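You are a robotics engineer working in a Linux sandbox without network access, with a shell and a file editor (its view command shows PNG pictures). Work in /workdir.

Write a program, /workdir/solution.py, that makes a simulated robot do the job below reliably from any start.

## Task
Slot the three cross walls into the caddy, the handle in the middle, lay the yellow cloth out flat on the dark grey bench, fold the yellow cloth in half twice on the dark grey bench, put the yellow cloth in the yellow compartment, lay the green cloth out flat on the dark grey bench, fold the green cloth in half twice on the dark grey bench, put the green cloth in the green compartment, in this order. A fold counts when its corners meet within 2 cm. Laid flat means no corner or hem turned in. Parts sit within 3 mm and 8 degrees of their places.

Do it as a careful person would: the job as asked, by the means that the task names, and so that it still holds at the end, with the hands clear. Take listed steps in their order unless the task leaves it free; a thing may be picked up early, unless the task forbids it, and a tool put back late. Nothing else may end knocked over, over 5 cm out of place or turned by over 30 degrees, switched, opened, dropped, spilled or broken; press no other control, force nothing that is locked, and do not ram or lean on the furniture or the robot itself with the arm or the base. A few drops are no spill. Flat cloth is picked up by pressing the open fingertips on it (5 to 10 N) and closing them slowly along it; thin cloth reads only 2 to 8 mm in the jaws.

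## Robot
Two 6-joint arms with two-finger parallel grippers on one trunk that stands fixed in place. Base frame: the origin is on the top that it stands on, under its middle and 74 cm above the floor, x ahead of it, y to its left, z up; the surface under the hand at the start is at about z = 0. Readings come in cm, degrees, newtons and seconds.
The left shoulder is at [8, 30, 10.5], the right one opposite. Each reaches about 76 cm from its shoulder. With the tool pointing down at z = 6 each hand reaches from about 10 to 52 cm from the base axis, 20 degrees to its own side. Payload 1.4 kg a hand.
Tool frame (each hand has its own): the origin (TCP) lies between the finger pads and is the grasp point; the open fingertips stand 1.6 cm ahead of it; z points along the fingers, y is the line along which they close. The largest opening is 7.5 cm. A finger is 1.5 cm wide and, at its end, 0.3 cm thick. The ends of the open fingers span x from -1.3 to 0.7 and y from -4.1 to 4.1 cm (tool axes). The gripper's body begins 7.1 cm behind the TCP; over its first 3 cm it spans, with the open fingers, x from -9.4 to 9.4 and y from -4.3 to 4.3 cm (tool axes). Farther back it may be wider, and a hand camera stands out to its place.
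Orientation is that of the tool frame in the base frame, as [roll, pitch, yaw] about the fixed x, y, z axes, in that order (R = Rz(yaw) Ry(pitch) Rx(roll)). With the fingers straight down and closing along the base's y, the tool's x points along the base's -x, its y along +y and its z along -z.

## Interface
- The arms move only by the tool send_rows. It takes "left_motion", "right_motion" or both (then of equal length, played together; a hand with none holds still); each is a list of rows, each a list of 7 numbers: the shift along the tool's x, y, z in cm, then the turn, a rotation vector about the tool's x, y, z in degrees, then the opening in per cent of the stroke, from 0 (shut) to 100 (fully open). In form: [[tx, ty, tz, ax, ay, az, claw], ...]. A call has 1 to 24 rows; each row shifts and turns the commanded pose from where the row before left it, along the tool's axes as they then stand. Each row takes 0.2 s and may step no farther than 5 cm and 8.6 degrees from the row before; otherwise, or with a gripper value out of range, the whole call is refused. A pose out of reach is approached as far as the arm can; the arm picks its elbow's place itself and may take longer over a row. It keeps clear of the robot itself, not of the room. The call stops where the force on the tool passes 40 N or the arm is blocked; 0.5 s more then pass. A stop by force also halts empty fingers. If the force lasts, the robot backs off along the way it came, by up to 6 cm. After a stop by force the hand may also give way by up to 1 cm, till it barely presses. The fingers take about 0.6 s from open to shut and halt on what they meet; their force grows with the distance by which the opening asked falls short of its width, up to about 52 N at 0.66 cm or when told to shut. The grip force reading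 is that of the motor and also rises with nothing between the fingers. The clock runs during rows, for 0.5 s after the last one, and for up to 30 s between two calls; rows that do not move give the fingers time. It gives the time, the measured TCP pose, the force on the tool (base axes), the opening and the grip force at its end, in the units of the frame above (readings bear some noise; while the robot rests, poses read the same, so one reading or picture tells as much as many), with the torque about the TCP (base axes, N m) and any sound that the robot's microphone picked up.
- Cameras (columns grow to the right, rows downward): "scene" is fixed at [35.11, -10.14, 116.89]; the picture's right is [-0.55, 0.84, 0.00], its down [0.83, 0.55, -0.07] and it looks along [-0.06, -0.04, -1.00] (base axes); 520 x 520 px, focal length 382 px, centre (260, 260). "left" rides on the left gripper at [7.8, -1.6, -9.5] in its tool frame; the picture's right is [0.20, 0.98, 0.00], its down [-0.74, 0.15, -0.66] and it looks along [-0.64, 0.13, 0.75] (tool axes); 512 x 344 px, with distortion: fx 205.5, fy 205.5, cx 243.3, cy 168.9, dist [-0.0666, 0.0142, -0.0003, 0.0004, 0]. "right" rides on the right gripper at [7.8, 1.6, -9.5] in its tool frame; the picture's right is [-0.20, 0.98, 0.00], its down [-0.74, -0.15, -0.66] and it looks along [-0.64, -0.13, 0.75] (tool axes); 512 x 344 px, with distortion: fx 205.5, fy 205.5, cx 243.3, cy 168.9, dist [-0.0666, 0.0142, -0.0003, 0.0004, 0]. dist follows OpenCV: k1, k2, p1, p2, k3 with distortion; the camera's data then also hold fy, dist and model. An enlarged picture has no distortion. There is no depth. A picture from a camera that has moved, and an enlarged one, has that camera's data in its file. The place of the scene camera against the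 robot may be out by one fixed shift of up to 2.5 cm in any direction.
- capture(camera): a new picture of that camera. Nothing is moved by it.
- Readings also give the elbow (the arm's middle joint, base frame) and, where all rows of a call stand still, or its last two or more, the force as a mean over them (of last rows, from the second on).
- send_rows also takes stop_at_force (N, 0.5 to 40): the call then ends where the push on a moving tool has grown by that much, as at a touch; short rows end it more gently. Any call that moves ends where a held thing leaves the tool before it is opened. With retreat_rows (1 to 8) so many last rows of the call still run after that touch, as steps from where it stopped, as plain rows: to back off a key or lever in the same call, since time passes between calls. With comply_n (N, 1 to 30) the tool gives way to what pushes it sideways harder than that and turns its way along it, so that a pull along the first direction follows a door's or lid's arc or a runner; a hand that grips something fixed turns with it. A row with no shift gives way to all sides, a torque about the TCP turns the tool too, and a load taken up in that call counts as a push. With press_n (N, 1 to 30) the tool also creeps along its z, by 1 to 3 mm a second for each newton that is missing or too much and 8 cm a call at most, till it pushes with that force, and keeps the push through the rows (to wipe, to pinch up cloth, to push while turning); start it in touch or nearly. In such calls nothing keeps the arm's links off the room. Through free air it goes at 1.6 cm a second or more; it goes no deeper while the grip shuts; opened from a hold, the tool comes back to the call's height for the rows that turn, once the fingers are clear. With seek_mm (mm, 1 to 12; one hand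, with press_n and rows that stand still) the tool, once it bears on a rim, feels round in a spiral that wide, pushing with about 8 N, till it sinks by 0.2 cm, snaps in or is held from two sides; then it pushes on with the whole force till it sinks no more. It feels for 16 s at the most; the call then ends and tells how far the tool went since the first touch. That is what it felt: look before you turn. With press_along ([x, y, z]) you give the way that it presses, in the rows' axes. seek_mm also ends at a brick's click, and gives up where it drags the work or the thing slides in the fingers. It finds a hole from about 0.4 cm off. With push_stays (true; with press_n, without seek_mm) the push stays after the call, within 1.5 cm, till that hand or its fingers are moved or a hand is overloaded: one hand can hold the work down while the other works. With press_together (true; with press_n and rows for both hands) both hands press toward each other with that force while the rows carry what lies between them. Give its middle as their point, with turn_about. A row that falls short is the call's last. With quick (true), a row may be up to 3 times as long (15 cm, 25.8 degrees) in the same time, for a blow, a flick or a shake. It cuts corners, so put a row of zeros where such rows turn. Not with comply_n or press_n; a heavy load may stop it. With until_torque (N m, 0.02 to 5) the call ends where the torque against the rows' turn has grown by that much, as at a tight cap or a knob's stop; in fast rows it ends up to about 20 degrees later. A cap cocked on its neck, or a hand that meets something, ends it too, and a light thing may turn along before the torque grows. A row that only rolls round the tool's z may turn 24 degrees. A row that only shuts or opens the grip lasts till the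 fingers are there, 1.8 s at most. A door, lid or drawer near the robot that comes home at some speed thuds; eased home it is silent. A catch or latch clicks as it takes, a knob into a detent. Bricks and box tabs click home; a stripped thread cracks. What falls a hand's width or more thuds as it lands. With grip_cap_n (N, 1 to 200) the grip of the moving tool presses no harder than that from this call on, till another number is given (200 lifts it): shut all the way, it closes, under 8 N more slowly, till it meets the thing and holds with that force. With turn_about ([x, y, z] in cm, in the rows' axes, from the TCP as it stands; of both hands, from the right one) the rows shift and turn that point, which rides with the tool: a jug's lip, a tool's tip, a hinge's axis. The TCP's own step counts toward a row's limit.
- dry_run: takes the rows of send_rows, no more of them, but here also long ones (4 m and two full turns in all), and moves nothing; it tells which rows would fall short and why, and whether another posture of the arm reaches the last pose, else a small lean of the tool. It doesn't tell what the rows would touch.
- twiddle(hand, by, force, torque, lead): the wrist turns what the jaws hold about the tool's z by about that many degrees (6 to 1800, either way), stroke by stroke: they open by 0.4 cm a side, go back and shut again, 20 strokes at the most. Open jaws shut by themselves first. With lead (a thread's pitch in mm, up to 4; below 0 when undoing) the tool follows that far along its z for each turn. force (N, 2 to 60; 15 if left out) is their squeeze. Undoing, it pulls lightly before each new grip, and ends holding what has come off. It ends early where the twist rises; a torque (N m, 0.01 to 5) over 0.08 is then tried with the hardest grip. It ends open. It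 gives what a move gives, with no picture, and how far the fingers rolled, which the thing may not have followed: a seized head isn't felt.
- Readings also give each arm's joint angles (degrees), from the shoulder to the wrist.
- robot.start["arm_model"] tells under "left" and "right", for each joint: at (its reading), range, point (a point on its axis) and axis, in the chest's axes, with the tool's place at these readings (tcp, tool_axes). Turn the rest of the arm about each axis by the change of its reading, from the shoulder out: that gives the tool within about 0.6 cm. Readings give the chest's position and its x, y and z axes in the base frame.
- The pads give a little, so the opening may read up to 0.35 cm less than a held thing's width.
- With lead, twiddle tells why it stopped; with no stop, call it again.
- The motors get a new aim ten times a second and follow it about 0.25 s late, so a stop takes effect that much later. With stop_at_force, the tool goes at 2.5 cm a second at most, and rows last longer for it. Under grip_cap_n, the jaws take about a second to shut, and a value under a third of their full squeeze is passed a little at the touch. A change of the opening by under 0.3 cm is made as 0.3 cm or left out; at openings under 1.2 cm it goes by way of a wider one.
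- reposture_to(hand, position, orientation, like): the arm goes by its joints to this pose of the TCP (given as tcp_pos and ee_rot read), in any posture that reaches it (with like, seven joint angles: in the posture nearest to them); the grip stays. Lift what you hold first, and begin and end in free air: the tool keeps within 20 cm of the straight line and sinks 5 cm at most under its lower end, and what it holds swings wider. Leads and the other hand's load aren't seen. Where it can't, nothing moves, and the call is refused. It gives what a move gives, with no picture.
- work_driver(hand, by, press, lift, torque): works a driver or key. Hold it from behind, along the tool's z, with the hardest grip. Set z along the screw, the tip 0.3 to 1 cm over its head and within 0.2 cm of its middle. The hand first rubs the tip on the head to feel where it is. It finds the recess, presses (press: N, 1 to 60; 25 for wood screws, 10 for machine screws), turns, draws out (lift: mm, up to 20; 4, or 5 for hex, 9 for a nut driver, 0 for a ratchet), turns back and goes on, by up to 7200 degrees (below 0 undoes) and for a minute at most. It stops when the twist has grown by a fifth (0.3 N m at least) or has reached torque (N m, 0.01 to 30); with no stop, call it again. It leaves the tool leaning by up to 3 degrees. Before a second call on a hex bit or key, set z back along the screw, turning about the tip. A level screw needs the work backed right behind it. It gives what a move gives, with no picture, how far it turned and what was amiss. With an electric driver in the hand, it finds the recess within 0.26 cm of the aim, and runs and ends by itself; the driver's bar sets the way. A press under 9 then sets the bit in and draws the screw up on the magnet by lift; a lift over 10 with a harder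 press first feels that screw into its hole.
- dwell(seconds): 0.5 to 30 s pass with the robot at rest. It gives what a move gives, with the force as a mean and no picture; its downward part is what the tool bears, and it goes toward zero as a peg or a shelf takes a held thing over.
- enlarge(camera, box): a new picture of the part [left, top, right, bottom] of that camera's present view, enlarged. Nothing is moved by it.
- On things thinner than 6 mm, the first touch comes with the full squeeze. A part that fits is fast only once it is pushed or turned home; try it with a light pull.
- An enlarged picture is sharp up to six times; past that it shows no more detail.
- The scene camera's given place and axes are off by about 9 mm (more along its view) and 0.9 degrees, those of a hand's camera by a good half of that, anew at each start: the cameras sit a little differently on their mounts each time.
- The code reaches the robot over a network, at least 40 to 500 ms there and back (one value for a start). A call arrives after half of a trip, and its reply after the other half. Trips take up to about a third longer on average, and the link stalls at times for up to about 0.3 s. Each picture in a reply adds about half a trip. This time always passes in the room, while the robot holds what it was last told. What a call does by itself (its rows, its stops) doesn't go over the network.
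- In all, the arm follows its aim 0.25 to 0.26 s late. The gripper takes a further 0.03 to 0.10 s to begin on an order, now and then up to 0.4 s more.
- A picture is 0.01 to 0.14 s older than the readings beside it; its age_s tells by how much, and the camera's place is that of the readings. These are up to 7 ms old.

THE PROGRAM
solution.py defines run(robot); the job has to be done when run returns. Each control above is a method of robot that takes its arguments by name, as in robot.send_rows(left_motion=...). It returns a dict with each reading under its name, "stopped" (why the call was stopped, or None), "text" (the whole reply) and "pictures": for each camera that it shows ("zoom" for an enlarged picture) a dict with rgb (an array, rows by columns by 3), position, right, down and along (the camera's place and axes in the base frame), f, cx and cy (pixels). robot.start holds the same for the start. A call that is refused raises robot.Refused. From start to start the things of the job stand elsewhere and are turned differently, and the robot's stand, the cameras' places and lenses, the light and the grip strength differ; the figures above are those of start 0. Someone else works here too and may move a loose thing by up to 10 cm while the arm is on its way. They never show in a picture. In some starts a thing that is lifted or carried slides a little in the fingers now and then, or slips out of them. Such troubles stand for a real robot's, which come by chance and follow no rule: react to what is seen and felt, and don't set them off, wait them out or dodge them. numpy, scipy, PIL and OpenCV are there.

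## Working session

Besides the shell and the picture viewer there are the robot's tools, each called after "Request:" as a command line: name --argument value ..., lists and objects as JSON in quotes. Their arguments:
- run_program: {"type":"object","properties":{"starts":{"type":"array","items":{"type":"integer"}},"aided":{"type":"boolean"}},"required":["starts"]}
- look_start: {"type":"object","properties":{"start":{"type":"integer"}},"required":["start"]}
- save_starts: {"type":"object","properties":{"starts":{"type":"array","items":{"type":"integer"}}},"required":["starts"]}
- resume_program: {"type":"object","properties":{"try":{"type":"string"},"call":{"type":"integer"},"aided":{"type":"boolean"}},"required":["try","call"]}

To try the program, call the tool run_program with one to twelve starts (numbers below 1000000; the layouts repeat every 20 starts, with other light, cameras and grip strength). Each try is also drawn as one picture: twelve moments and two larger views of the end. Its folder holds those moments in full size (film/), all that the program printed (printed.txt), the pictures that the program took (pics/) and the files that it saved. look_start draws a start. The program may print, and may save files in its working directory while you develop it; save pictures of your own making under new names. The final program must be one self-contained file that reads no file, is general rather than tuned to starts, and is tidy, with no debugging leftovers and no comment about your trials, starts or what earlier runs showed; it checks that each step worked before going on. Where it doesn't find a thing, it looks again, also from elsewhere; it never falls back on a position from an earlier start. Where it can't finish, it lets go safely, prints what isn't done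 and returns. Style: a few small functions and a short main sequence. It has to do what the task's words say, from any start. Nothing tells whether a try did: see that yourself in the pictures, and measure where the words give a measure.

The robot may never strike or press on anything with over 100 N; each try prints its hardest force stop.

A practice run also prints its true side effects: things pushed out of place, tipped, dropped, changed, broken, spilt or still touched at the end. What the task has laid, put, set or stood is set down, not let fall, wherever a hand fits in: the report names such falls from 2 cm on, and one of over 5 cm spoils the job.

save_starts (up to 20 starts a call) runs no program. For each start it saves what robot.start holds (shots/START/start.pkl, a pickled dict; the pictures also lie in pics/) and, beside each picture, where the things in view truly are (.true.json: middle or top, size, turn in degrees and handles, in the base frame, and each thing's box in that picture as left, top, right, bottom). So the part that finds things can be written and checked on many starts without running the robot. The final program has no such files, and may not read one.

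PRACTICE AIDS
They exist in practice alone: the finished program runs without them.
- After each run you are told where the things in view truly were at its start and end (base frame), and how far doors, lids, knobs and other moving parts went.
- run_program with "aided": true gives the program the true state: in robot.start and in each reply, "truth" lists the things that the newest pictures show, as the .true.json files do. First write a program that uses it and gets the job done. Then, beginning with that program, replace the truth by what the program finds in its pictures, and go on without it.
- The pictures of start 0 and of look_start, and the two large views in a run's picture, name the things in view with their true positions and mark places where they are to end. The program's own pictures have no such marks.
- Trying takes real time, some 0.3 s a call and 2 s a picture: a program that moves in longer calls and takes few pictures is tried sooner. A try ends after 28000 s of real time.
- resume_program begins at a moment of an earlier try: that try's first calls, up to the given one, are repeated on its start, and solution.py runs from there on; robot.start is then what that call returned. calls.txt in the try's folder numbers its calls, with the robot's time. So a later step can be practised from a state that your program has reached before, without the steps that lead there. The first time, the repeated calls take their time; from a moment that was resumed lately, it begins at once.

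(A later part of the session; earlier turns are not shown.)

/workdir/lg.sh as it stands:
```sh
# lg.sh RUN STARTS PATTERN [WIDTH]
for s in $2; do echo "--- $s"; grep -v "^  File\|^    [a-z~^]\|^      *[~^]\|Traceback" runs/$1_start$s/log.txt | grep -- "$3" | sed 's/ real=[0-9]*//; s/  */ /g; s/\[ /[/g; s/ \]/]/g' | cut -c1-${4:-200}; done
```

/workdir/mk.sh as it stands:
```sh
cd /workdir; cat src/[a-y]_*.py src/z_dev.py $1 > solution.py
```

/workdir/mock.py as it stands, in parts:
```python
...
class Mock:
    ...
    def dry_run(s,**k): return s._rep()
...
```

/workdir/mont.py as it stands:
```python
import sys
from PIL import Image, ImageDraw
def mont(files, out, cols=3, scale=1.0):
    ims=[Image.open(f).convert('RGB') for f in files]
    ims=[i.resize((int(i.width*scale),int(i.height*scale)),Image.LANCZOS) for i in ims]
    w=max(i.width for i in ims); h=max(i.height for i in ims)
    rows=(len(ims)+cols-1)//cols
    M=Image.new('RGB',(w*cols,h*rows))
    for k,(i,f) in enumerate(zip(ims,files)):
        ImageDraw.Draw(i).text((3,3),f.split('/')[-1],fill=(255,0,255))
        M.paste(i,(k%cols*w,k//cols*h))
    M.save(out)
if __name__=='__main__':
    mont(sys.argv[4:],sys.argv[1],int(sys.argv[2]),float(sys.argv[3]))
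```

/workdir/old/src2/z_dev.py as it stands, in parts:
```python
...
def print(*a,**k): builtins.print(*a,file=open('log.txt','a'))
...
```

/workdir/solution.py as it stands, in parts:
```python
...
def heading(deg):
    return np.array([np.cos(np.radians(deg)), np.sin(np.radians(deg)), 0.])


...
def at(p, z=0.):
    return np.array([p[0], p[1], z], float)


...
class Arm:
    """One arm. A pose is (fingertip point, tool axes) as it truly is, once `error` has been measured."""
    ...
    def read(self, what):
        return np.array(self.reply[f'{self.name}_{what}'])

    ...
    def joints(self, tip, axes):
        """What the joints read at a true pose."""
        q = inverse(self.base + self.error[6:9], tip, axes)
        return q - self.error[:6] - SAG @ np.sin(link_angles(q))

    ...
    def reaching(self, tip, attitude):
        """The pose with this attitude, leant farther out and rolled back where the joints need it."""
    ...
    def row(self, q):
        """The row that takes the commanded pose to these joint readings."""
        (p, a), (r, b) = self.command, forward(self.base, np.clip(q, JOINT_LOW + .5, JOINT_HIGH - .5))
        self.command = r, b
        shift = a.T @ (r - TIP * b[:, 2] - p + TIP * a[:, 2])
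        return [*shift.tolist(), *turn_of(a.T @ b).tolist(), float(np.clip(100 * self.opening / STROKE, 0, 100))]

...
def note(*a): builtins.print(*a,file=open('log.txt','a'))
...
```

Request:
run_program --starts '[0,1,2,3,4,5,6,7]' --aided true

```text
start 0: the program ran to its end; ended at 605 s after 360 calls; force stops 0; side effects: green cloth is still touched; picture: runs/049_start0/film.png
truly, at the start (base frame, cm): end wall middle [27.3, -18.4, 2.3], turned 165.0 degrees; handle wall middle [28.1, -15.3, 3.6], turned 165.0 degrees; end wall middle [28.9, -12.2, 2.3], turned 165.0 degrees; yellow cloth middle [43.2, -65.6, 0.0], its own corners [[59.5, -76.8, -2.7], [54.6, -49.3, 0.1], [26.7, -54.8, 0.1], [32.8, -82.3, 0.3]], 100% lying open; dark grey bench top [18.5, -29.0, 0.0], turned 90.0 degrees; yellow compartment top [40.4, 5.5, 0.5], turned 90.0 degrees; green cloth middle [15.8, -65.2, 0.1], its own corners [[25.3, -83.5, 0.1], [33.9, -56.8, 0.1], [7.1, -47.6, 0.1], [-1.6, -74.4, 0.1]], 100% lying open; green compartment top [21.6, 5.5, 0.5], turned 90.0 degrees; wall rest middle [28.1, -15.3, 0.8], turned 75.0 degrees; cloth caddy middle [31.0, 5.5, 2.0], turned 90.0 degrees
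truly, at the end (base frame, cm): end wall middle [49.7, 5.5, 2.3], turned -90.0 degrees; handle wall middle [30.9, 5.6, 3.6], turned -90.0 degrees; end wall middle [12.1, 5.6, 2.3], turned -90.0 degrees; yellow cloth middle [40.1, 4.9, 1.0], its own corners [[40.0, -3.7, 2.2], [40.8, -0.2, 0.8], [47.4, 0.2, 0.6], [46.4, -0.7, 0.6]], 28% lying open; dark grey bench top [18.5, -29.0, 0.0], turned 90.0 degrees; yellow compartment top [40.3, 5.5, 0.5], turned 90.0 degrees; green cloth middle [26.6, -15.6, 1.7], its own corners [[21.9, -16.8, 1.0], [19.8, -20.2, 0.8], [21.3, -25.2, 0.1], [33.4, -14.6, 2.0]], 29% lying open; green compartment top [21.5, 5.5, 0.5], turned 90.0 degrees; cloth caddy middle [30.9, 5.5, 2.0], turned 90.0 degrees; wall rest middle [-7.1, -17.2, 0.8], turned 59.0 degrees

start 1: the program ran to its end; ended at 203 s after 120 calls; force stops 0; side effects: caddy rest is still touched; picture: runs/049_start1/film.png
truly, at the start (base frame, cm): end wall middle [19.2, -18.5, 2.3], turned 155.0 degrees; handle wall middle [20.5, -15.6, 3.6], turned 155.0 degrees; end wall middle [21.9, -12.7, 2.3], turned 155.0 degrees; yellow cloth middle [38.9, -61.6, 0.0], its own corners [[54.2, -75.4, 0.1], [52.8, -47.3, 0.1], [24.5, -48.3, 0.1], [25.8, -76.4, 0.1]], 100% lying open; dark grey bench top [18.5, -29.0, 0.0], turned 90.0 degrees; yellow compartment top [40.4, 5.5, 0.5], turned 90.0 degrees; green cloth middle [13.1, -65.6, 0.1], its own corners [[29.8, -77.7, 0.1], [25.4, -49.9, 0.2], [-2.7, -53.9, 0.1], [1.7, -81.7, 0.1]], 100% lying open; green compartment top [21.6, 5.5, 0.5], turned 90.0 degrees; wall rest middle [20.5, -15.6, 0.8], turned 65.0 degrees; cloth caddy middle [31.0, 5.5, 2.0], turned 90.0 degrees
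truly, at the end (base frame, cm): end wall middle [12.2, 5.5, 2.3], turned -90.0 degrees; handle wall middle [31.0, 5.6, 3.6], turned -90.0 degrees; end wall middle [49.8, 5.5, 2.3], turned -90.0 degrees; yellow cloth middle [38.9, -61.6, 0.0], its own corners [[54.2, -75.4, 0.1], [52.8, -47.3, 0.1], [24.5, -48.3, 0.1], [25.8, -76.4, 0.1]], 100% lying open; dark grey bench top [18.5, -29.0, 0.0], turned 90.0 degrees; yellow compartment top [40.4, 5.5, 0.5], turned 90.0 degrees; green cloth middle [13.1, -65.6, 0.1], its own corners [[29.8, -77.7, 0.1], [25.4, -49.9, 0.2], [-2.7, -53.9, 0.1], [1.7, -81.7, 0.1]], 100% lying open; green compartment top [21.6, 5.5, 0.5], turned 90.0 degrees; wall rest middle [7.2, -12.2, 5.1], turned 8.0 degrees; cloth caddy middle [31.0, 5.5, 2.0], turned 90.0 degrees; wipes carton middle [-8.0, 24.0, 5.5], turned 86.0 degrees

start 2: the program ran to its end; ended at 723 s after 433 calls; force stops 0; side effects: none; picture: runs/049_start2/film.png
truly, at the start (base frame, cm): end wall middle [29.9, -26.4, 2.3], turned 157.0 degrees; handle wall middle [31.1, -23.4, 3.6], turned 157.0 degrees; end wall middle [32.3, -20.5, 2.3], turned 157.0 degrees; yellow cloth middle [36.7, -59.3, 0.1], its own corners [[49.9, -75.1, 0.1], [52.5, -47.1, 0.1], [24.3, -44.0, 0.1], [21.7, -72.0, 0.3]], 100% lying open; dark grey bench top [13.5, -29.0, 0.0], turned 90.0 degrees; yellow compartment top [35.4, 5.5, 0.5], turned 90.0 degrees; green cloth middle [6.9, -61.0, 0.0], its own corners [[19.7, -77.2, 0.1], [23.0, -49.2, 0.1], [-5.1, -45.4, 0.1], [-8.4, -73.4, 0.1]], 100% lying open; green compartment top [16.6, 5.5, 0.5], turned 90.0 degrees; wall rest middle [31.1, -23.4, 0.8], turned 67.0 degrees; cloth caddy middle [26.0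, 5.5, 2.0], turned 90.0 degrees
truly, at the end (base frame, cm): end wall middle [44.8, 5.3, 2.3], turned -90.0 degrees; handle wall middle [26.0, 5.4, 3.6], turned -90.0 degrees; end wall middle [7.2, 5.5, 2.3], turned -90.0 degrees; yellow cloth middle [36.0, 6.4, 1.0], its own corners [[41.8, 0.1, 0.7], [36.6, 0.9, 0.7], [43.1, 1.0, 0.6], [41.5, -0.3, 1.0]], 26% lying open; dark grey bench top [13.5, -29.0, 0.0], turned 90.0 degrees; yellow compartment top [35.4, 5.3, 0.5], turned 90.0 degrees; green cloth middle [16.0, 4.6, 0.9], its own corners [[23.7, -3.5, 1.5], [22.9, -0.3, 0.6], [23.1, -0.1, 0.6], [11.9, 6.6, 1.3]], 29% lying open; green compartment top [16.6, 5.4, 0.5], turned 90.0 degrees; cloth caddy middle [26.0, 5.3, 2.0], turned 90.0 degrees; wall rest middle [31.0, -23.3, 0.8], turned 67.0 degrees; wipes carton middle [-13.0, 24.0, 5.5], turned 86.0 degrees

start 3: the program ran to its end; ended at 786 s after 442 calls; force stops 0; side effects: none; picture: runs/049_start3/film.png
truly, at the start (base frame, cm): end wall middle [26.5, -19.2, 2.3], turned 162.0 degrees; handle wall middle [27.4, -16.2, 3.6], turned 162.0 degrees; end wall middle [28.4, -13.1, 2.3], turned 162.0 degrees; yellow cloth middle [43.9, -64.1, 0.0], its own corners [[55.8, -81.0, 0.1], [58.3, -53.3, -3.7], [32.8, -47.8, 0.1], [27.9, -75.6, 0.1]], 100% lying open; yellow compartment top [40.4, 5.5, 0.5], turned 90.0 degrees; green cloth middle [14.5, -67.4, 0.0], its own corners [[28.9, -82.1, 0.1], [29.3, -54.0, 0.1], [0.9, -53.2, 0.1], [0.6, -81.3, 0.1]], 100% lying open; green compartment top [21.6, 5.5, 0.5], turned 90.0 degrees; wall rest middle [27.4, -16.2, 0.8], turned 72.0 degrees; cloth caddy middle [31.0, 5.5, 2.0], turned 90.0 degrees
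truly, at the end (base frame, cm): end wall middle [49.8, 5.4, 2.3], turned -90.0 degrees; handle wall middle [31.1, 5.5, 3.6], turned -90.0 degrees; end wall middle [12.3, 5.4, 2.3], turned -90.0 degrees; yellow cloth middle [39.3, 5.6, 1.2], its own corners [[44.5, -3.7, 1.2], [45.3, -1.3, 0.7], [45.3, -0.8, 0.6], [35.4, 9.0, 2.7]], 27% lying open; dark grey bench top [18.5, -29.0, 0.0], turned 90.0 degrees; yellow compartment top [40.4, 5.5, 0.5], turned 90.0 degrees; green cloth middle [21.5, 5.7, 1.1], its own corners [[28.3, 0.4, 2.4], [27.7, -1.1, 0.8], [27.6, -2.2, 0.6], [19.7, 8.5, 2.6]], 26% lying open; green compartment top [21.6, 5.4, 0.5], turned 90.0 degrees; cloth caddy middle [31.0, 5.4, 2.0], turned 90.0 degrees; wall rest middle [27.6, -16.5, 0.8], turned 72.0 degrees; wipes carton middle [-8.0, 24.0, 5.5], turned 86.0 degrees

start 4: the program ran to its end; ended at 191 s after 115 calls; force stops 0; side effects: caddy rest is still touched; picture: runs/049_start4/film.png
truly, at the start (base frame, cm): end wall middle [25.0, -26.5, 2.3], turned -143.0 degrees; handle wall middle [23.1, -24.0, 3.6], turned -143.0 degrees; end wall middle [21.2, -21.4, 2.3], turned -143.0 degrees; yellow cloth middle [36.0, -59.9, 0.1], its own corners [[51.4, -73.6, 0.1], [49.8, -45.5, 0.1], [21.4, -46.7, 0.1], [23.1, -74.8, 0.3]], 100% lying open; yellow compartment top [35.4, 5.5, 0.5], turned 90.0 degrees; green cloth middle [8.8, -65.7, 0.1], its own corners [[23.9, -79.7, 0.1], [22.9, -51.7, 0.2], [-5.5, -52.2, 0.1], [-4.4, -80.3, 0.1]], 100% lying open; green compartment top [16.6, 5.5, 0.5], turned 90.0 degrees; wall rest middle [23.1, -24.0, 0.8], turned 127.0 degrees; cloth caddy middle [26.0, 5.5, 2.0], turned 90.0 degrees
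truly, at the end (base frame, cm): end wall middle [44.8, 5.6, 2.3], turned -90.0 degrees; handle wall middle [26.0, 5.5, 3.6], turned -90.0 degrees; end wall middle [7.1, 5.6, 2.3], turned -90.0 degrees; yellow cloth middle [36.0, -59.9, 0.1], its own corners [[51.4, -73.6, 0.1], [49.8, -45.5, 0.1], [21.4, -46.7, 0.1], [23.1, -74.8, 0.3]], 100% lying open; dark grey bench top [13.5, -29.0, 0.0], turned 90.0 degrees; yellow compartment top [35.4, 5.6, 0.5], turned 90.0 degrees; green cloth middle [8.8, -65.7, 0.1], its own corners [[23.9, -79.7, 0.1], [22.9, -51.7, 0.2], [-5.5, -52.2, 0.1], [-4.4, -80.3, 0.1]], 100% lying open; green compartment top [16.6, 5.6, 0.5], turned 90.0 degrees; wall rest middle [9.0, -11.7, 5.6], turned 4.0 degrees; cloth caddy middle [26.0, 5.6, 2.0], turned 90.0 degrees

start 5: the program ran to its end; ended at 596 s after 364 calls; force stops 0; side effects: green cloth is still touched; picture: runs/049_start5/film.png
truly, at the start (base frame, cm): end wall middle [32.7, -21.4, 2.3], turned -143.0 degrees; handle wall middle [30.7, -18.9, 3.6], turned -143.0 degrees; end wall middle [28.8, -16.3, 2.3], turned -143.0 degrees; yellow cloth middle [34.2, -58.8, 0.0], its own corners [[49.8, -72.3, 0.1], [47.8, -44.3, 0.1], [19.5, -45.8, 0.1], [21.5, -73.8, 0.1]], 100% lying open; dark grey bench top [13.5, -29.0, 0.0], turned 90.0 degrees; yellow compartment top [35.4, 5.5, 0.5], turned 90.0 degrees; green cloth middle [7.6, -63.2, 0.1], its own corners [[24.2, -75.3, 0.1], [19.9, -47.5, 0.2], [-8.2, -51.5, 0.1], [-3.8, -79.3, 0.1]], 100% lying open; green compartment top [16.6, 5.5, 0.5], turned 90.0 degrees; wall rest middle [30.7, -18.9, 0.8], turned 127.0 degrees; cloth caddy middle [26.0, 5.5, 2.0], turned 90.0 degrees
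truly, at the end (base frame, cm): end wall middle [44.9, 5.5, 2.3], turned -90.0 degrees; handle wall middle [26.1, 5.6, 3.6], turned -90.0 degrees; end wall middle [7.3, 5.5, 2.3], turned -90.0 degrees; yellow cloth middle [35.4, 5.2, 1.0], its own corners [[41.7, -1.1, 2.6], [41.9, -1.5, 0.7], [41.9, -1.7, 0.6], [38.4, 0.0, 1.4]], 25% lying open; dark grey bench top [13.5, -29.0, 0.0], turned 90.0 degrees; yellow compartment top [35.5, 5.5, 0.5], turned 90.0 degrees; green cloth middle [24.2, -16.8, 2.6], its own corners [[28.7, -14.9, 8.7], [18.9, -20.6, 0.5], [19.1, -24.7, 0.1], [28.5, -14.0, 4.0]], 20% lying open; green compartment top [16.7, 5.5, 0.5], turned 90.0 degrees; cloth caddy middle [26.1, 5.5, 2.0], turned 90.0 degrees; wall rest middle [-7.4, -16.5, 0.8], turned 60.0 degrees

start 6: the program ran to its end; ended at 332 s after 191 calls; force stops 0; side effects: yellow cloth is still touched; picture: runs/049_start6/film.png
truly, at the start (base frame, cm): end wall middle [26.0, -22.8, 2.3], turned 165.0 degrees; handle wall middle [26.8, -19.7, 3.6], turned 165.0 degrees; end wall middle [27.6, -16.6, 2.3], turned 165.0 degrees; yellow cloth middle [35.5, -66.4, 0.0], its own corners [[47.2, -83.4, 0.1], [52.4, -55.7, 0.1], [24.5, -50.1, 0.1], [19.4, -77.7, 0.1]], 100% lying open; dark grey bench top [13.5, -29.0, 0.0], turned 90.0 degrees; yellow compartment top [35.4, 5.5, 0.5], turned 90.0 degrees; green cloth middle [9.3, -65.5, 0.1], its own corners [[21.0, -82.5, 0.1], [26.2, -54.8, 0.1], [-1.6, -49.2, 0.1], [-6.8, -76.8, 0.1]], 100% lying open; green compartment top [16.6, 5.5, 0.5], turned 90.0 degrees; wall rest middle [26.8, -19.7, 0.8], turned 75.0 degrees; cloth caddy middle [26.0, 5.5, 2.0], turned 90.0 degrees
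truly, at the end (base frame, cm): end wall middle [45.3, 5.6, 2.3], turned -90.0 degrees; handle wall middle [26.5, 5.6, 3.6], turned -90.0 degrees; end wall middle [7.7, 5.6, 2.3], turned -90.0 degrees; yellow cloth middle [26.3, -16.2, 1.8], its own corners [[19.0, -17.9, 4.0], [19.3, -19.3, 0.6], [20.6, -25.2, 0.1], [31.8, -14.8, 2.6]], 28% lying open; dark grey bench top [13.5, -29.0, 0.0], turned 90.0 degrees; yellow compartment top [35.9, 5.5, 0.5], turned 90.0 degrees; green cloth middle [9.3, -65.5, 0.0], its own corners [[21.1, -82.5, 0.1], [26.1, -54.7, 0.1], [-1.6, -49.2, 0.1], [-6.8, -76.8, 0.1]], 100% lying open; green compartment top [17.1, 5.5, 0.5], turned 90.0 degrees; cloth caddy middle [26.5, 5.5, 2.0], turned 90.0 degrees; wall rest middle [-6.9, -16.8, 0.8], turned 59.0 degrees

start 7: the program ran to its end; ended at 530 s after 310 calls; force stops 0; side effects: green cloth is still touched; picture: runs/049_start7/film.png
truly, at the start (base frame, cm): end wall middle [27.3, -17.7, 2.3], turned -145.0 degrees; handle wall middle [25.5, -15.1, 3.6], turned -145.0 degrees; end wall middle [23.7, -12.5, 2.3], turned -145.0 degrees; yellow cloth middle [35.9, -66.9, 0.1], its own corners [[48.9, -82.9, 0.1], [51.8, -54.9, 0.1], [23.7, -51.5, 0.1], [20.8, -79.5, 0.3]], 100% lying open; dark grey bench top [13.5, -29.0, 0.0], turned 90.0 degrees; yellow compartment top [35.4, 5.5, 0.5], turned 90.0 degrees; green cloth middle [10.4, -60.7, 0.1], its own corners [[24.0, -76.2, 0.1], [25.9, -48.1, 0.1], [-2.4, -45.8, 0.1], [-4.2, -73.8, 0.1]], 100% lying open; green compartment top [16.6, 5.5, 0.5], turned 90.0 degrees; wall rest middle [25.5, -15.1, 0.8], turned 125.0 degrees; cloth caddy middle [26.0, 5.5, 2.0], turned 90.0 degrees
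truly, at the end (base frame, cm): end wall middle [7.5, 5.6, 2.3], turned -90.0 degrees; handle wall middle [26.2, 5.6, 3.6], turned -90.0 degrees; end wall middle [45.1, 5.6, 2.3], turned -90.0 degrees; yellow cloth middle [35.5, 5.5, 1.0], its own corners [[43.2, -2.3, 1.3], [41.4, -0.3, 0.6], [39.6, -1.3, 0.6], [41.4, 0.9, 1.8]], 30% lying open; dark grey bench top [13.5, -29.0, 0.0], turned 90.0 degrees; yellow compartment top [35.7, 5.5, 0.5], turned 90.0 degrees; green cloth middle [27.4, -24.1, 1.2], its own corners [[25.6, -37.4, 6.9], [40.5, -19.1, 0.5], [17.8, -9.2, 0.1], [17.5, -37.3, 0.1]], 69% lying open; green compartment top [16.9, 5.5, 0.5], turned 90.0 degrees; cloth caddy middle [26.3, 5.5, 2.0], turned 90.0 degrees; wall rest middle [-7.6, -16.9, 0.8], turned 60.0 degrees
```

```bash
cd /workdir; cat > an3.py <<'E'
import json,glob,sys,numpy as np,itertools
np.set_printoptions(precision=1,suppress=True,linewidth=200)
def load(run):
    for f in sorted(glob.glob(f'runs/{run}_start*/rec.jsonl')):
        G={}
        k=0
        for l in open(f):
            d=json.loads(l); d['P']=np.array(d['P'])
            if d['tag']=='before': k+=1
            G.setdefault((k,d['colour'],d['stage']),{})[d['tag']]=d
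        for key,g in G.items(): yield f.split('/')[1][9:],key[1],key[2],g
def s(a): return ' '.join(f'{x:5.1f}' for x in np.ravel(a))
if __name__=='__main__':
  for st,c,stage,g in load(sys.argv[1]):
    if stage!=sys.argv[2] or 'before' not in g: continue
    P=g['before']['P']; o=np.lexsort((-P[:,1],-np.sign(P[:,0]))) 
    print(st,c,g['before']['par'],'n',g['before']['n'])
    for t in sys.argv[3].split(','):
        if t in g: d=g[t]; print(f'  {t:8s}','|'.join(s(p) for p in d['P'][o]),' T',s(d['tips'][0]),'|',s(d['tips'][1]),'w',d['w'])
E
python3 an3.py 049 once before,pressed,pinched,down,opened,done; grep -h "TEXT\|Slipped:\|Stopped:\|Trouble:" runs/049*/log.txt | cut -c1-220
```

```text
0 yellow {'slack': 0.0, 'stroke': 0} n 58
  before    14.4  13.6   0.1| 14.8 -14.5   0.1|-14.0  13.7   0.1|-13.4 -14.5   0.3  T  14.2  13.5   5.6 |  14.3 -14.1   5.4 w [4.55, 4.55]
  pressed   14.4  13.6   0.1| 14.8 -14.5   0.1|-13.9  13.7   0.1|-13.5 -14.4   0.3  T  12.6  12.5   0.2 |  12.5 -13.1  -0.1 w [4.55, 4.54]
  pinched   11.8  13.1   0.0| 11.6 -14.2   0.0|-12.7  13.9   0.1|-12.2 -14.2   0.3  T  11.2  12.3   0.6 |  11.1 -13.0   0.1 w [0.16, 0.19]
  down      -7.3  12.2   0.4| -8.6 -14.3   1.1|-11.8  14.2   0.1|-12.4 -13.0   0.1  T  -8.8  11.8   1.9 |  -9.0 -13.1   1.5 w [0.16, 0.19]
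  opened    -6.5  12.8   0.8| -7.5 -14.3   0.3|-11.9  14.2   0.1|-12.3 -13.8   0.3  T -10.6  12.6   1.5 | -10.8 -13.1   1.9 w [4.46, 4.48]
  done      -6.5  12.8   0.8| -7.5 -14.3   0.3|-11.9  14.2   0.1|-12.3 -13.8   0.3  T   3.2  50.5  14.1 | -17.0 -28.4  14.2 w [4.46, 4.48]
0 green {'slack': -0.6, 'stroke': 0} n 93
  before    14.3  13.6   0.1| 14.7 -14.5   0.1|-14.1  13.6   0.1|-13.4 -14.5   0.1  T  14.1  13.4   5.5 |  14.2 -14.2   5.4 w [4.53, 4.5]
  pressed   14.4  13.5   0.1| 14.7 -14.5   0.1|-14.0  13.6   0.1|-13.5 -14.5   0.1  T  12.2  12.2   0.2 |  12.4 -13.2  -0.1 w [4.53, 4.49]
  pinched   11.5  13.4   0.1| 11.6 -14.2   0.1|-12.8  13.6   0.1|-11.9 -14.6   0.1  T  11.0  12.0   0.7 |  11.0 -13.1   0.1 w [0.22, 0.23]
  down      -9.2  12.5   1.4| -9.1 -14.4   1.4|-13.6  13.5   0.1|-12.5 -14.4   0.1  T  -9.7  11.3   2.0 |  -9.7 -13.2   1.6 w [0.22, 0.23]
  opened    -9.4  12.4   2.1| -8.3 -14.3   0.4|-13.8  13.4   0.1|-12.5 -14.5   0.1  T -11.6  11.8   1.6 | -11.5 -13.2   2.1 w [4.54, 4.47]
  done      -8.6  12.8   0.5| -8.3 -14.3   0.4|-13.8  13.4   0.1|-12.5 -14.5   0.1  T   2.2  50.8  13.9 | -15.6 -28.5  14.4 w [4.54, 4.47]
2 yellow {'slack': 0.6, 'stroke': 0} n 61
  before    14.5  13.4   0.1| 14.7 -14.7   0.1|-13.9  13.7   0.1|-13.4 -14.5   0.3  T  14.0  13.4   5.5 |  13.8 -14.1   5.2 w [4.5, 4.5]
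  pressed   14.6  13.3   0.1| 14.7 -14.7   0.1|-13.7  13.8   0.1|-13.5 -14.4   0.3  T  12.5  11.9   0.2 |  12.5 -13.6  -0.0 w [4.5, 4.5]
  pinched   11.7  13.1   0.1| 11.5 -14.4   0.0|-12.6  14.1   0.1|-12.7 -14.1   0.3  T  11.4  11.8   0.7 |  11.0 -13.6   0.2 w [0.17, 0.2]
  down      -7.5  13.2   1.7| -8.4 -14.2   1.0|-12.5  14.0   0.1|-13.2 -13.4   0.3  T  -7.8  11.7   2.1 |  -8.8 -13.1   1.3 w [0.17, 0.2]
  opened    -6.8  13.3   0.4| -7.4 -14.3   0.5|-12.5  14.0   0.1|-13.2 -13.6   0.3  T  -9.8  12.5   1.7 | -10.6 -13.2   1.8 w [4.55, 4.5]
  done      -6.7  13.3   0.5| -7.4 -14.3   0.5|-12.5  14.0   0.1|-13.2 -13.6   0.3  T   2.8  50.9  14.1 | -15.7 -28.7  14.1 w [4.55, 4.5]
2 green {'slack': 0.6, 'stroke': 0} n 96
  before    14.4  13.8   0.1| 14.7 -14.4   0.1|-14.0  13.8   0.1|-13.4 -14.3   0.1  T  13.7  13.8   5.2 |  14.0 -14.1   5.0 w [4.47, 4.55]
  pressed   14.6  13.4   0.1| 14.7 -14.4   0.1|-13.8  14.0   0.1|-13.5 -14.2   0.1  T  12.3  12.1   0.3 |  12.5 -13.6  -0.1 w [4.47, 4.55]
  pinched   11.4  13.3   0.1| 11.6 -14.2   0.0|-12.6  14.3   0.1|-12.8 -13.9   0.1  T  11.2  12.0   0.7 |  11.1 -13.6   0.1 w [0.15, 0.2]
  down      -8.4  13.7   1.1| -8.6 -14.0   0.9|-12.1  14.3   0.1|-13.3 -13.4   0.1  T  -8.6  12.1   2.0 |  -9.2 -13.0   1.2 w [0.15, 0.2]
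  opened   -11.2  13.8   1.8|-12.7 -12.4   3.3|-12.2  14.3   0.1|-13.3 -13.6   0.1  T -10.3  12.7   1.6 | -10.7 -13.2   1.8 w [4.53, 4.47]
  done     -11.2  13.8   1.8|-13.9 -13.5   0.2|-12.2  14.3   0.1|-13.3 -13.6   0.1  T   1.5  51.5  14.0 | -15.0 -28.3  14.0 w [4.53, 4.47]
3 yellow {'slack': -0.6, 'stroke': 0} n 62
  before    14.3  13.7   0.1| 14.7 -14.5   0.1|-14.0  13.7   0.1|-13.4 -14.4   0.3  T  13.8  13.7   5.0 |  14.0 -14.1   4.9 w [4.53, 4.53]
  pressed   14.1  13.8   0.1| 14.7 -14.4   0.1|-14.1  13.7   0.1|-13.4 -14.4   0.3  T  13.1  11.1   1.2 |  12.7 -13.4  -0.2 w [4.5, 4.53]
  pinched   11.6  13.1   0.1| 11.3 -14.1   0.0|-12.7  14.7   0.1|-13.3 -13.5   0.3  T  11.4  11.3   0.8 |  11.0 -13.3   0.1 w [0.18, 0.24]
  down      -8.9  14.2   1.0| -9.8 -13.4   0.9|-11.7  14.6   0.1|-13.4 -13.0   0.3  T  -9.4  12.6   1.4 | -10.3 -12.3   1.1 w [0.18, 0.24]
  opened   -11.7  14.3   1.7|-14.1 -12.5   2.3|-11.7  14.7   0.1|-13.4 -13.2   0.3  T -11.0  12.8   1.6 | -12.0 -12.5   1.6 w [4.56, 4.47]
  done     -11.7  14.3   1.7|-15.1 -12.7   0.6|-11.7  14.7   0.1|-13.4 -13.2   0.3  T   1.8  50.9  13.9 | -16.2 -28.8  13.8 w [4.56, 4.47]
3 green {'slack': 0.6, 'stroke': 0} n 97
  before    14.5  13.6   0.1| 14.7 -14.5   0.1|-13.9  13.9   0.1|-13.5 -14.4   0.1  T  13.7  13.9   4.4 |  14.4 -14.3   5.0 w [4.44, 4.5]
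  pressed   14.5  13.2   0.1| 14.7 -14.5   0.1|-13.8  13.9   0.1|-13.5 -14.4   0.1  T  13.0  10.8  -0.2 |  12.9 -13.6  -0.2 w [4.44, 4.5]
  pinched   11.7  13.1   0.1| 11.6 -14.4   0.6|-12.7  14.0   0.1|-12.4 -14.1   0.1  T  11.5  11.0   0.8 |  11.3 -13.6   0.1 w [0.18, 0.18]
  down      -8.0  13.6   1.2| -7.9 -13.9   1.4|-12.1  14.2   0.1|-12.4 -13.5   0.1  T  -8.4  11.7   1.6 |  -8.1 -13.0   1.1 w [0.18, 0.18]
  opened   -10.8  13.5   1.8|-11.9 -13.8   2.1|-12.2  14.2   0.1|-12.4 -13.6   0.1  T  -9.9  11.9   1.6 |  -9.8 -13.0   1.6 w [4.53, 4.56]
  done     -10.8  13.5   1.8|-12.4 -13.8   1.2|-12.2  14.2   0.1|-12.4 -13.6   0.1  T   2.0  50.9  14.0 | -15.8 -28.9  13.7 w [4.53, 4.56]
5 yellow {'slack': 0.0, 'stroke': 0} n 62
  before    14.3  13.6   0.1| 14.5 -14.6   0.1|-14.1  13.8   0.1|-13.7 -14.4   0.3  T  13.9  13.8   5.4 |  14.4 -14.2   5.4 w [4.49, 4.49]
  pressed   14.3  13.6   0.1| 14.5 -14.6   0.1|-14.1  13.8   0.1|-13.7 -14.4   0.3  T  12.7  12.2   0.2 |  12.7 -13.6  -0.1 w [4.47, 4.49]
  pinched   11.2  13.1   0.6| 11.6 -13.4   1.1|-12.9  13.9   0.1|-12.7 -14.2   0.3  T  11.2  11.6   1.1 |  11.3 -13.5   0.2 w [0.17, 0.22]
  down      -9.1  13.6   1.1| -8.4 -13.2   2.2|-12.9  13.8   0.1|-12.4 -13.9   0.3  T  -9.2  12.1   1.5 |  -8.6 -13.0   1.4 w [0.17, 0.22]
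  opened   -12.1  13.5   1.7|-12.2 -13.6   2.0|-12.9  13.8   0.1|-12.4 -14.0   0.3  T -10.8  12.4   1.6 | -10.3 -13.0   1.8 w [4.47, 4.51]
  done     -12.1  13.5   1.7|-12.7 -13.7   1.2|-12.9  13.8   0.1|-12.4 -14.0   0.3  T   2.8  51.3  13.9 | -15.5 -28.1  14.0 w [4.47, 4.51]
5 green {'slack': -0.6, 'stroke': 0} n 97
  before    14.2  13.8   0.1| 14.5 -14.5   0.1|-14.1  13.8   0.1|-13.6 -14.4   0.1  T  13.7  13.7   5.2 |  14.2 -14.1   5.4 w [4.54, 4.46]
  pressed   14.2  13.8   0.1| 14.4 -14.5   0.1|-14.1  13.8   0.1|-13.6 -14.4   0.1  T  12.2  12.3   0.2 |  12.6 -13.3  -0.1 w [4.54, 4.45]
  pinched   11.0  13.0   0.1| 11.4 -14.2   0.3|-13.1  14.1   0.1|-12.9 -14.1   0.1  T  10.9  12.0   0.6 |  11.1 -13.3   0.2 w [0.18, 0.17]
  down      -9.9  13.1   1.7| -9.8 -14.0   1.2|-13.2  14.2   0.1|-13.2 -14.0   0.1  T -10.0  12.1   2.2 | -10.2 -12.8   1.2 w [0.18, 0.16]
  opened    -8.9  13.5   0.6| -9.7 -13.7   0.7|-13.1  14.3   0.1|-13.4 -13.8   0.1  T -11.7  12.9   2.1 | -11.8 -12.9   1.8 w [4.52, 4.52]
  done      -8.8  13.4   0.6| -9.7 -13.7   0.8|-13.1  14.3   0.1|-13.4 -13.8   0.1  T   2.8  51.6  14.1 | -15.9 -27.9  13.8 w [4.52, 4.52]
6 yellow {'slack': 0.6, 'stroke': 0} n 52
  before    13.9  13.5   0.1| 14.2 -14.6   0.1|-14.4  13.8   0.1|-14.0 -14.4   0.3  T  14.3  13.4   5.4 |  14.2 -14.2   5.4 w [4.47, 4.49]
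  pressed   14.1  13.2   0.1| 14.2 -14.6   0.1|-14.3  13.8   0.1|-14.0 -14.4   0.3  T  12.8  11.3   0.4 |  12.4 -13.3  -0.1 w [4.47, 4.49]
  pinched   11.4  13.2   0.1| 10.8 -14.4   0.1|-13.0  14.1   0.1|-12.9 -14.0   0.3  T  11.5  11.3   0.8 |  10.8 -13.1   0.1 w [0.18, 0.22]
  down      -8.0  13.6   0.9| -8.4 -14.1   1.4|-11.9  14.4   0.1|-13.2 -13.6   0.3  T  -8.0  11.7   1.4 |  -8.4 -12.6   1.5 w [0.18, 0.22]
  opened    -7.3  13.6   0.6| -7.5 -14.0   0.4|-12.2  14.3   0.1|-13.2 -13.6   0.3  T  -9.7  12.1   1.6 | -10.2 -12.7   1.9 w [4.54, 4.54]
  done      -6.9  13.7   0.6| -7.5 -14.0   0.4|-12.1  14.4   0.1|-13.2 -13.6   0.3  T   2.6  50.8  13.9 | -16.0 -29.0  14.0 w [4.54, 4.54]
7 yellow {'slack': -0.6, 'stroke': 0} n 57
  before    13.9  13.6   0.1| 14.4 -14.5   0.1|-14.3  13.6   0.1|-13.7 -14.5   0.3  T  13.9  13.8   5.7 |  13.9 -14.2   5.2 w [4.51, 4.52]
  pressed   14.2  13.3   0.1| 14.4 -14.5   0.1|-14.1  13.7   0.1|-13.8 -14.5   0.3  T  12.5  12.4   0.3 |  12.5 -13.2  -0.1 w [4.49, 4.51]
  pinched   11.4  12.8   0.8| 11.3 -14.3   0.0|-13.0  14.0   0.1|-12.8 -14.2   0.3  T  11.3  12.4   0.5 |  11.1 -13.2   0.1 w [0.19, 0.2]
  down      -9.1  12.6   1.9|-10.2 -14.8   1.1|-12.7  13.9   0.1|-13.2 -14.2   0.3  T  -9.2  12.5   1.6 | -10.3 -13.4   1.3 w [0.19, 0.19]
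  opened   -12.7  11.4   3.6|-14.2 -14.6   1.1|-12.7  13.9   0.1|-13.3 -14.2   0.2  T -10.9  12.5   2.1 | -12.0 -13.3   1.8 w [4.47, 4.49]
  done     -14.3  12.7   0.1|-14.2 -14.6   1.1|-12.7  13.9   0.1|-13.3 -14.2   0.2  T   5.3  50.1  14.1 | -18.6 -28.1  14.1 w [4.47, 4.49]
7 green {'slack': 0.6, 'stroke': 0} n 92
  before    14.0  13.7   0.1| 14.4 -14.5   0.1|-14.3  13.5   0.1|-13.7 -14.6   0.1  T  14.0  13.8   5.5 |  14.3 -14.4   5.5 w [4.52, 4.51]
  pressed   13.9  13.7   0.1| 14.4 -14.4   0.1|-14.3  13.5   0.1|-13.7 -14.6   0.1  T  12.3  12.2   0.3 |  12.3 -13.2  -0.1 w [4.52, 4.49]
  pinched   11.9  12.2   1.6| 11.1 -14.2   0.0|-13.0  13.9   0.1|-12.8 -14.2   0.1  T  11.0  12.1   0.6 |  11.0 -13.2   0.1 w [0.0, 0.19]
<run_path>.Slipped: the cloth is not in the fingers
   TEXT 119 ["right hand out of reach, approached as far as the arm can: row 21 (row 21: the arm would meet the robot's body; short by 0.7 cm and 3.0 degrees)"]
<run_path>.Stopped: a pose was out of reach
   TEXT 114 ["right hand out of reach, approached as far as the arm can: row 11 (row 11: the arm would meet the robot's body; short by 0.8 cm and 4.0 degrees)"]
<run_path>.Stopped: a pose was out of reach
<run_path>.Slipped: the cloth is not in the fingers
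<run_path>.Slipped: the cloth is not in the fingers
<run_path>.Slipped: the cloth is not in the fingers
```

```bash
cd /workdir && python3 mont.py v/m.png 4 0.75 $(for s in 0 3 5; do ls runs/049_start$s/k*.jpg | grep "dor\|opr\|opl\|c.jpg" | sed -n '/dor/,$p' | head -4; done)
```

```text
(no output)
```

View /workdir/v/m.png

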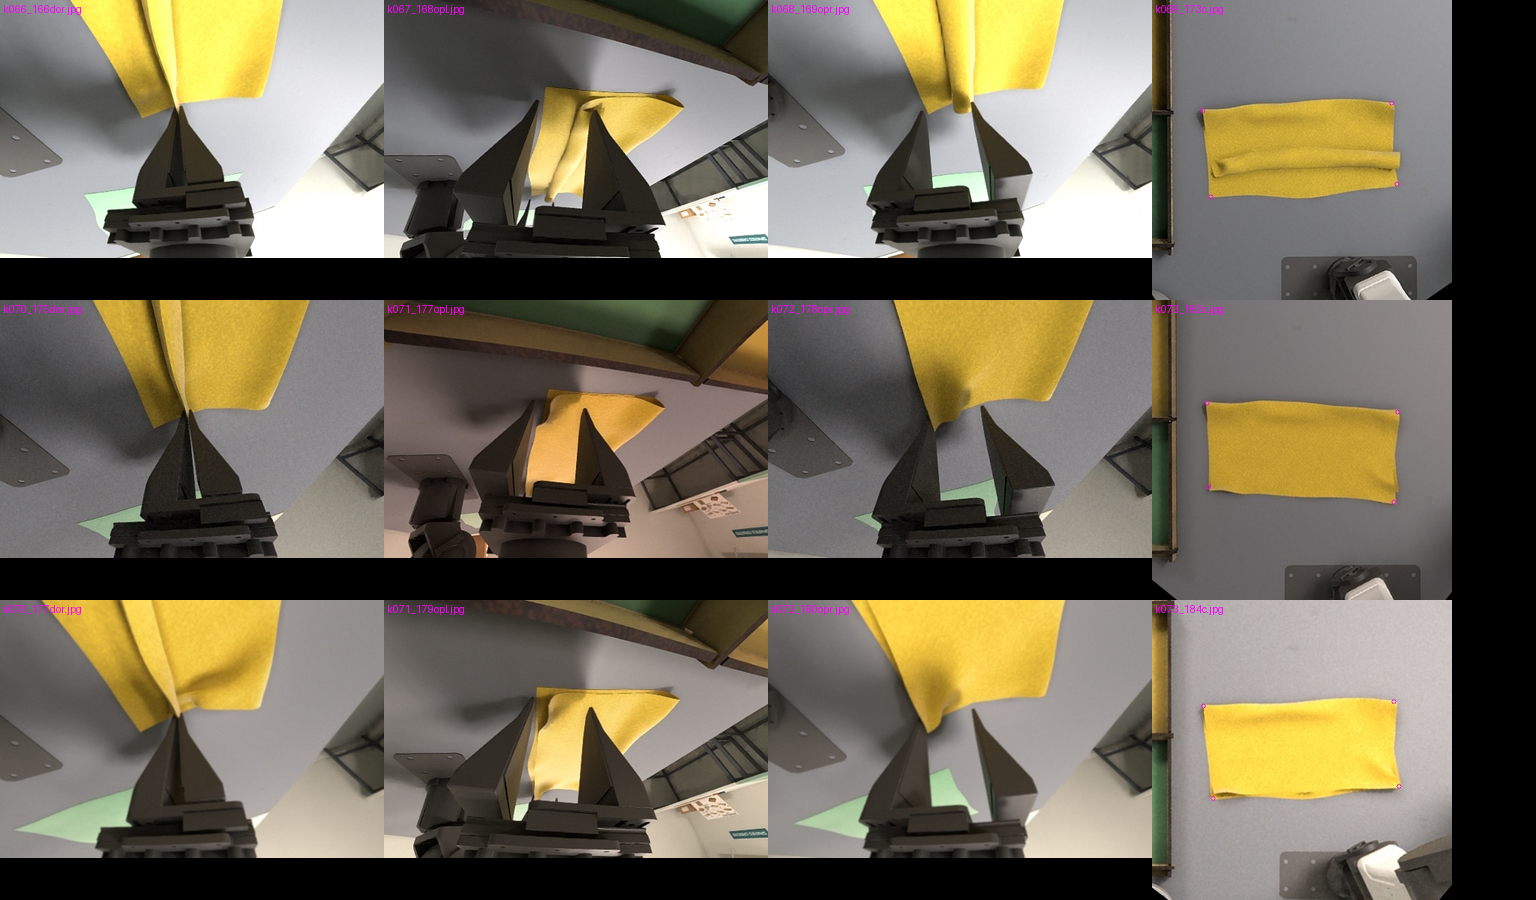

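```bash
cd /workdir && python3 an3.py 049 twice before,pinched,down,opened,done | sed 's/T .*w/w/' | awk '/slack/{p=($0~/^(2 green|3 |5 yellow|7 yellow)/)} p'; python3 an3.py 049 in before,pinched,laid,done | sed 's/T .*w/w/' | awk '/slack/{p=($0~/^(2 |5 yellow|7 yellow)/)} p'; bash lg.sh 049 "2 5" "swivelled\| see " 75 | awk '{print $1,$2,$3,$4,$5,$6,$7,$8,$9}' | tr '\n' ';' | sed 's/see //g; s/ t=[0-9.]* c=[0-9]*[^;]*//g'
```

```text
2 green {'slack': 0.6, 'stroke': 1} n 110
  before    14.3  -6.0   0.1| 14.2  -6.8   0.2|-13.0  -5.5   1.7|-13.6  -6.5   0.1  w [4.53, 4.47]
  pinched   12.7  -4.3   1.4| 11.1  -6.4   0.1|-12.3  -4.9   1.7|-12.8  -5.9   0.1  w [0.23, 0.17]
  down      -4.7   4.5   2.9| -8.9  -6.1   0.7|-12.6  -5.9   1.4|-12.9  -6.5   0.1  w [0.23, 0.17]
  opened    -6.0   5.0   2.5|-12.8  -6.4   3.0|-12.7  -6.8   0.9|-12.8  -7.1   0.1  w [4.53, 4.53]
  done      -8.8   5.5   1.9|-16.7  -7.5   0.5|-13.5  -7.0   0.8|-13.6  -7.2   0.1  w [4.53, 4.53]
3 yellow {'slack': -0.6, 'stroke': 1} n 76
  before    14.2  -5.3   0.3| 13.9  -7.0   0.5|-13.1  -6.2   1.7|-13.4  -6.3   0.1  w [4.56, 4.44]
  pinched   14.1  -4.2   0.3| 10.9  -6.9   0.0|-12.4  -5.7   1.6|-12.7  -5.6   0.1  w [0.39, 0.15]
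  down      -5.2   5.6   0.7| -9.8  -6.0   0.4|-12.7  -6.2   0.2|-12.9  -5.6   0.1  w [0.36, 0.15]
  opened    -5.9   5.7   0.7| -7.6  -5.7   0.3|-12.9  -6.2   0.6|-13.1  -5.6   0.1  w [4.44, 4.47]
  done      -6.9   5.9   0.6| -9.8  -4.3   3.9|-13.4  -6.2   0.4|-13.5  -5.7   0.1  w [4.44, 4.47]
3 green {'slack': -0.6, 'stroke': 1} n 111
  before    14.2  -6.0   0.1| 14.4  -6.0   1.2|-12.9  -5.5   1.8|-13.5  -6.9   0.1  w [4.53, 4.5]
  pinched   11.1  -5.2   0.1| 11.3  -6.1   0.4|-12.3  -5.1   1.8|-13.1  -6.3   0.1  w [0.18, 0.27]
  down      -3.9   1.4   2.6| -9.9  -6.2   1.0|-11.9  -5.1   1.9|-13.3  -6.2   0.1  w [0.18, 0.18]
  opened    -4.2   1.9   2.5|-11.5  -6.5   1.9|-12.8  -6.1   0.3|-13.3  -6.4   0.1  w [4.56, 4.47]
  done      -4.8   1.9   2.5|-12.8  -6.6   1.7|-12.9  -6.1   0.2|-13.4  -6.2   0.1  w [4.56, 4.47]
5 yellow {'slack': 0.6, 'stroke': 1} n 76
  before    14.1  -6.1   0.3| 13.7  -6.4   1.1|-13.4  -5.8   1.6|-13.9  -6.6   0.1  w [4.47, 4.5]
  pinched   11.3  -5.5   0.7| 10.6  -5.8   0.5|-12.9  -5.5   1.6|-13.4  -6.3   0.1  w [0.2, 0.94]
  down      -5.1  -1.0   1.5| -8.9  -6.1   1.4|-13.1  -6.0   0.8|-13.3  -6.0   0.1  w [0.2, 0.92]
  opened    -8.6  -2.4   1.9|-10.5  -4.7   3.6|-13.1  -6.1   1.0|-13.2  -6.3   0.1  w [4.54, 4.45]
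  done     -13.5  -1.3   0.9|-12.8  -6.0   2.3|-13.0  -6.3   0.1|-13.2  -6.3   0.1  w [4.54, 4.45]
7 yellow {'slack': -0.6, 'stroke': 1} n 71
  before    13.4  -6.2   0.1| 13.7  -7.1   1.1|-14.8  -5.7   0.1|-13.6  -7.3   0.1  w [4.47, 4.49]
  pinched   10.3  -3.4   0.1| 10.2  -6.2   0.3|-13.9  -4.9   0.1|-13.0  -6.6   0.1  w [0.22, 0.26]
  down      -8.8  -4.7   0.8| -9.1  -7.6   1.1|-13.8  -4.8   0.1|-12.4  -6.7   0.1  w [0.22, 0.26]
  opened    -8.3  -5.2   1.9|-12.6  -9.0   1.8|-13.8  -4.8   0.1|-12.6  -6.7   0.1  w [4.52, 4.54]
  done     -12.2  -5.4   2.2|-14.7  -8.5   1.4|-14.4  -4.6   0.1|-13.5  -6.6   0.1  w [4.52, 4.52]
2 yellow {'slack': 0.0, 'stroke': 0} n 87
  before    -4.7  -1.0   0.2| -7.2  -4.5   0.1| -7.0  -4.8   0.6| -4.2  -7.4   0.1  w [4.47, 5.47]
  pinched   -4.6  -1.2   0.2| -6.8  -4.9   0.1| -6.7  -5.3   1.2| -4.2  -7.6   0.1  w [4.47, 0.6]
  laid      -4.6  -1.2   0.7| -5.2  -6.5   0.6| -5.5  -6.2   1.1| -4.4  -7.8   0.6  w [4.47, 0.35]
  done      -4.4  -1.2   0.7| -5.2  -6.4   0.7| -5.6  -6.1   1.0| -4.3  -7.7   0.6  w [4.47, 2.95]
2 green {'slack': 0.0, 'stroke': 0} n 122
  before     2.9   5.0   1.6| -7.0  -6.8   0.7| -3.5  -6.8   0.5| -3.7  -6.8   0.1  w [4.53, 5.5]
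  pinched    3.8   4.6   1.6| -7.7  -6.3   0.2| -4.6  -6.1   0.9| -4.8  -6.3   0.1  w [4.53, 0.82]
  laid       1.2   4.7   1.6| -8.8  -7.1   1.5| -5.6  -6.3   0.6| -5.4  -6.5   0.6  w [4.53, 0.3]
  done       1.3   4.7   1.3| -8.8  -7.1   1.5| -5.6  -6.3   0.6| -5.4  -6.5   0.6  w [4.53, 3.02]
5 yellow {'slack': -0.6, 'stroke': 0} n 88
  before    -5.7  -1.8   0.9| -5.3  -6.4   2.2| -5.5  -6.6   0.1| -5.6  -6.6   0.1  w [4.54, 5.53]
  pinched   -6.3  -0.4   0.9| -7.8  -5.1   2.2| -7.5  -5.4   0.1| -7.7  -5.3   0.1  w [4.54, 0.23]
  laid      -4.8  -2.8   1.3| -6.6  -6.3   2.6| -6.8  -6.4   0.7| -7.0  -6.4   0.6  w [4.54, 0.23]
  done      -5.5  -2.9   1.4| -6.6  -6.2   2.6| -7.0  -6.4   0.7| -7.2  -6.4   0.6  w [4.54, 2.96]
7 yellow {'slack': 0.0, 'stroke': 0} n 83
  before    -6.2  -4.0   0.1| -4.3  -5.4   1.9| -5.4  -6.0   0.1| -6.8  -7.8   1.4  w [4.52, 5.51]
  pinched   -7.1  -4.1   0.1| -4.7  -5.2   1.6| -6.2  -6.3   0.1| -7.9  -8.1   1.2  w [4.52, 0.26]
  laid      -6.6  -3.9   0.6| -4.5  -5.4   1.8| -5.7  -5.6   0.6| -7.6  -7.5   1.3  w [4.52, 0.26]
  done      -6.8  -3.9   0.6| -4.6  -5.7   1.8| -5.8  -5.7   0.6| -7.8  -7.5   1.3  w [4.52, 3.03]
--- 2       ;yellow at [36.75 -58.82] -6.1 size [29.31 28.69];yellow at [30.72 -23.03] 3.0 size [29.04 28.82];yellow at [24.23 -23.34] 1.9 size [14.37 28.62];swivelled 88 r;yellow at [31.64 -17.84] 1.1 size [28.49 14.19];yellow at [21.99 -16.65] 14.0 size [14.41 14.95];swivelled 76 r;yellow at [34.6 -17.4] 90.0 size [14.6 14.6];green at [7.09 -60.54] -7.8 size [29.5 28.86];green at [30.63 -56.63] 1.3 size [29.55 28.78];green at [30.67 -23.51] 1.7 size [29.25 28.83];green at [24.22 -23.5] -1.6 size [14.64 28.35];swivelled 92 r;green at [32.01 -17.57] 2.3 size [28.55 14.45];green at [21.01 -17.75] 13.6 size [14.73 14.66];swivelled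 77 r;green at [19.37 -18.15] 77.5 size [15.12 14.47];--- 5       ;yellow at [34.46 -58.92] 3.5 size [28.52 28.9];yellow at [30.59 -23.41] 3.0 size [29.22 28.88];yellow at [24.49 -23.56] 2.8 size [14.59 28.56];swivelled 87 r;yellow at [32.11 -18.17] 1.3 size [28.65 14.36];yellow at [24.27 -17.5] 6.5 size [14.36 14.62];swivelled 83 r;yellow at [35.27 -17.86] 91.1 size [14.02 14.7];green at [7.68 -63.14] 7.2 size [29.74 28.78];green at [30.54 -59.37] 3.5 size [29.48 28.84];green at [31. -23.58] 3.0 size [29.23 28.93];green at [23.7 -23.6] 0.0 size [13.2 29.];swivelled 90 r;green at [31.71 -17.99] 1.6 size [28.96 13.15];
```

```bash
cd /workdir && grep -h "== move rest" runs/049_start{1,4,0,2}/log.txt | cut -c1-150; cat > e21.py <<'E'
import re
def run(robot):
    arm=Arm(robot,'right'); c0=arm.command
    def ok(poses):
        arm.command=c0; rows=[arm.row(arm.joints(*p)) for p in poses]
        try: r=robot.dry_run(right_motion=rows)
        except robot.Refused as e: return 'refused '+str(e)[:100]
        return r['text']
    def P(r,b,z,roll):
        return arm.reaching(at(arm.base+r*heading(b),z),(0,0,roll))
    first=True
    for z in (1,5.4):
      for roll in (50,70,90,110,-70,-90):
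        out=[]
        for b in (0,65,80,100,130):
            rs=list(range(24,9,-1))
            pre=[P(25,-20,10,roll/2),P(24,min(b,30),z,roll)]+[P(17,x,z,roll) for x in (60,90) if x<b]
            res=[]
            for seq in (range(17,9,-1),range(17,27)):
                seq=list(seq)
                try: t=ok(pre+[P(r,b,z,roll) for r in seq])
                except Trouble as e: t='T'; res.append('T'); continue
                if first: note(t[:600]); first=False
                m=re.findall(r'row (\d+)',t)
                bad=sorted({int(k) for k in m})
                res.append('-' if not bad else ('pre' if bad[0]<=len(pre) else str(seq[bad[0]-len(pre)-1])))
            out.append(f"b{b}:{'/'.join(res)}")
        note(z,roll,' '.join(out))
E
bash mk.sh e21.py; python3 -c "compile(open('solution.py').read(),'s','exec')"
```

```text
== move rest [ 25.19 -17.19   0.75] [ -0.     0.   -32.31] -> [ -2.84 -19.4    0.75] [-0.    0.   69.84]
== move rest [ 27.27 -21.21   0.75] [  -0.      0.   -104.24] -> [ -2.84 -19.4    0.75] [-0.    0.   69.84]
== move rest [ 32.83 -16.42   0.75] [ -0.     0.   -49.03] -> [ -2.84 -19.4    0.75] [-0.    0.   69.84]
== move rest [ 35.37 -25.24   0.75] [ -0.     0.   -58.27] -> [ -2.84 -19.4    0.75] [-0.    0.   69.84]
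== move rest [ -3.79 -19.49   0.75] [-0.    0.   73.46] -> [ 35.37 -25.24   0.75] [ -0.     0.   -58.27]
```

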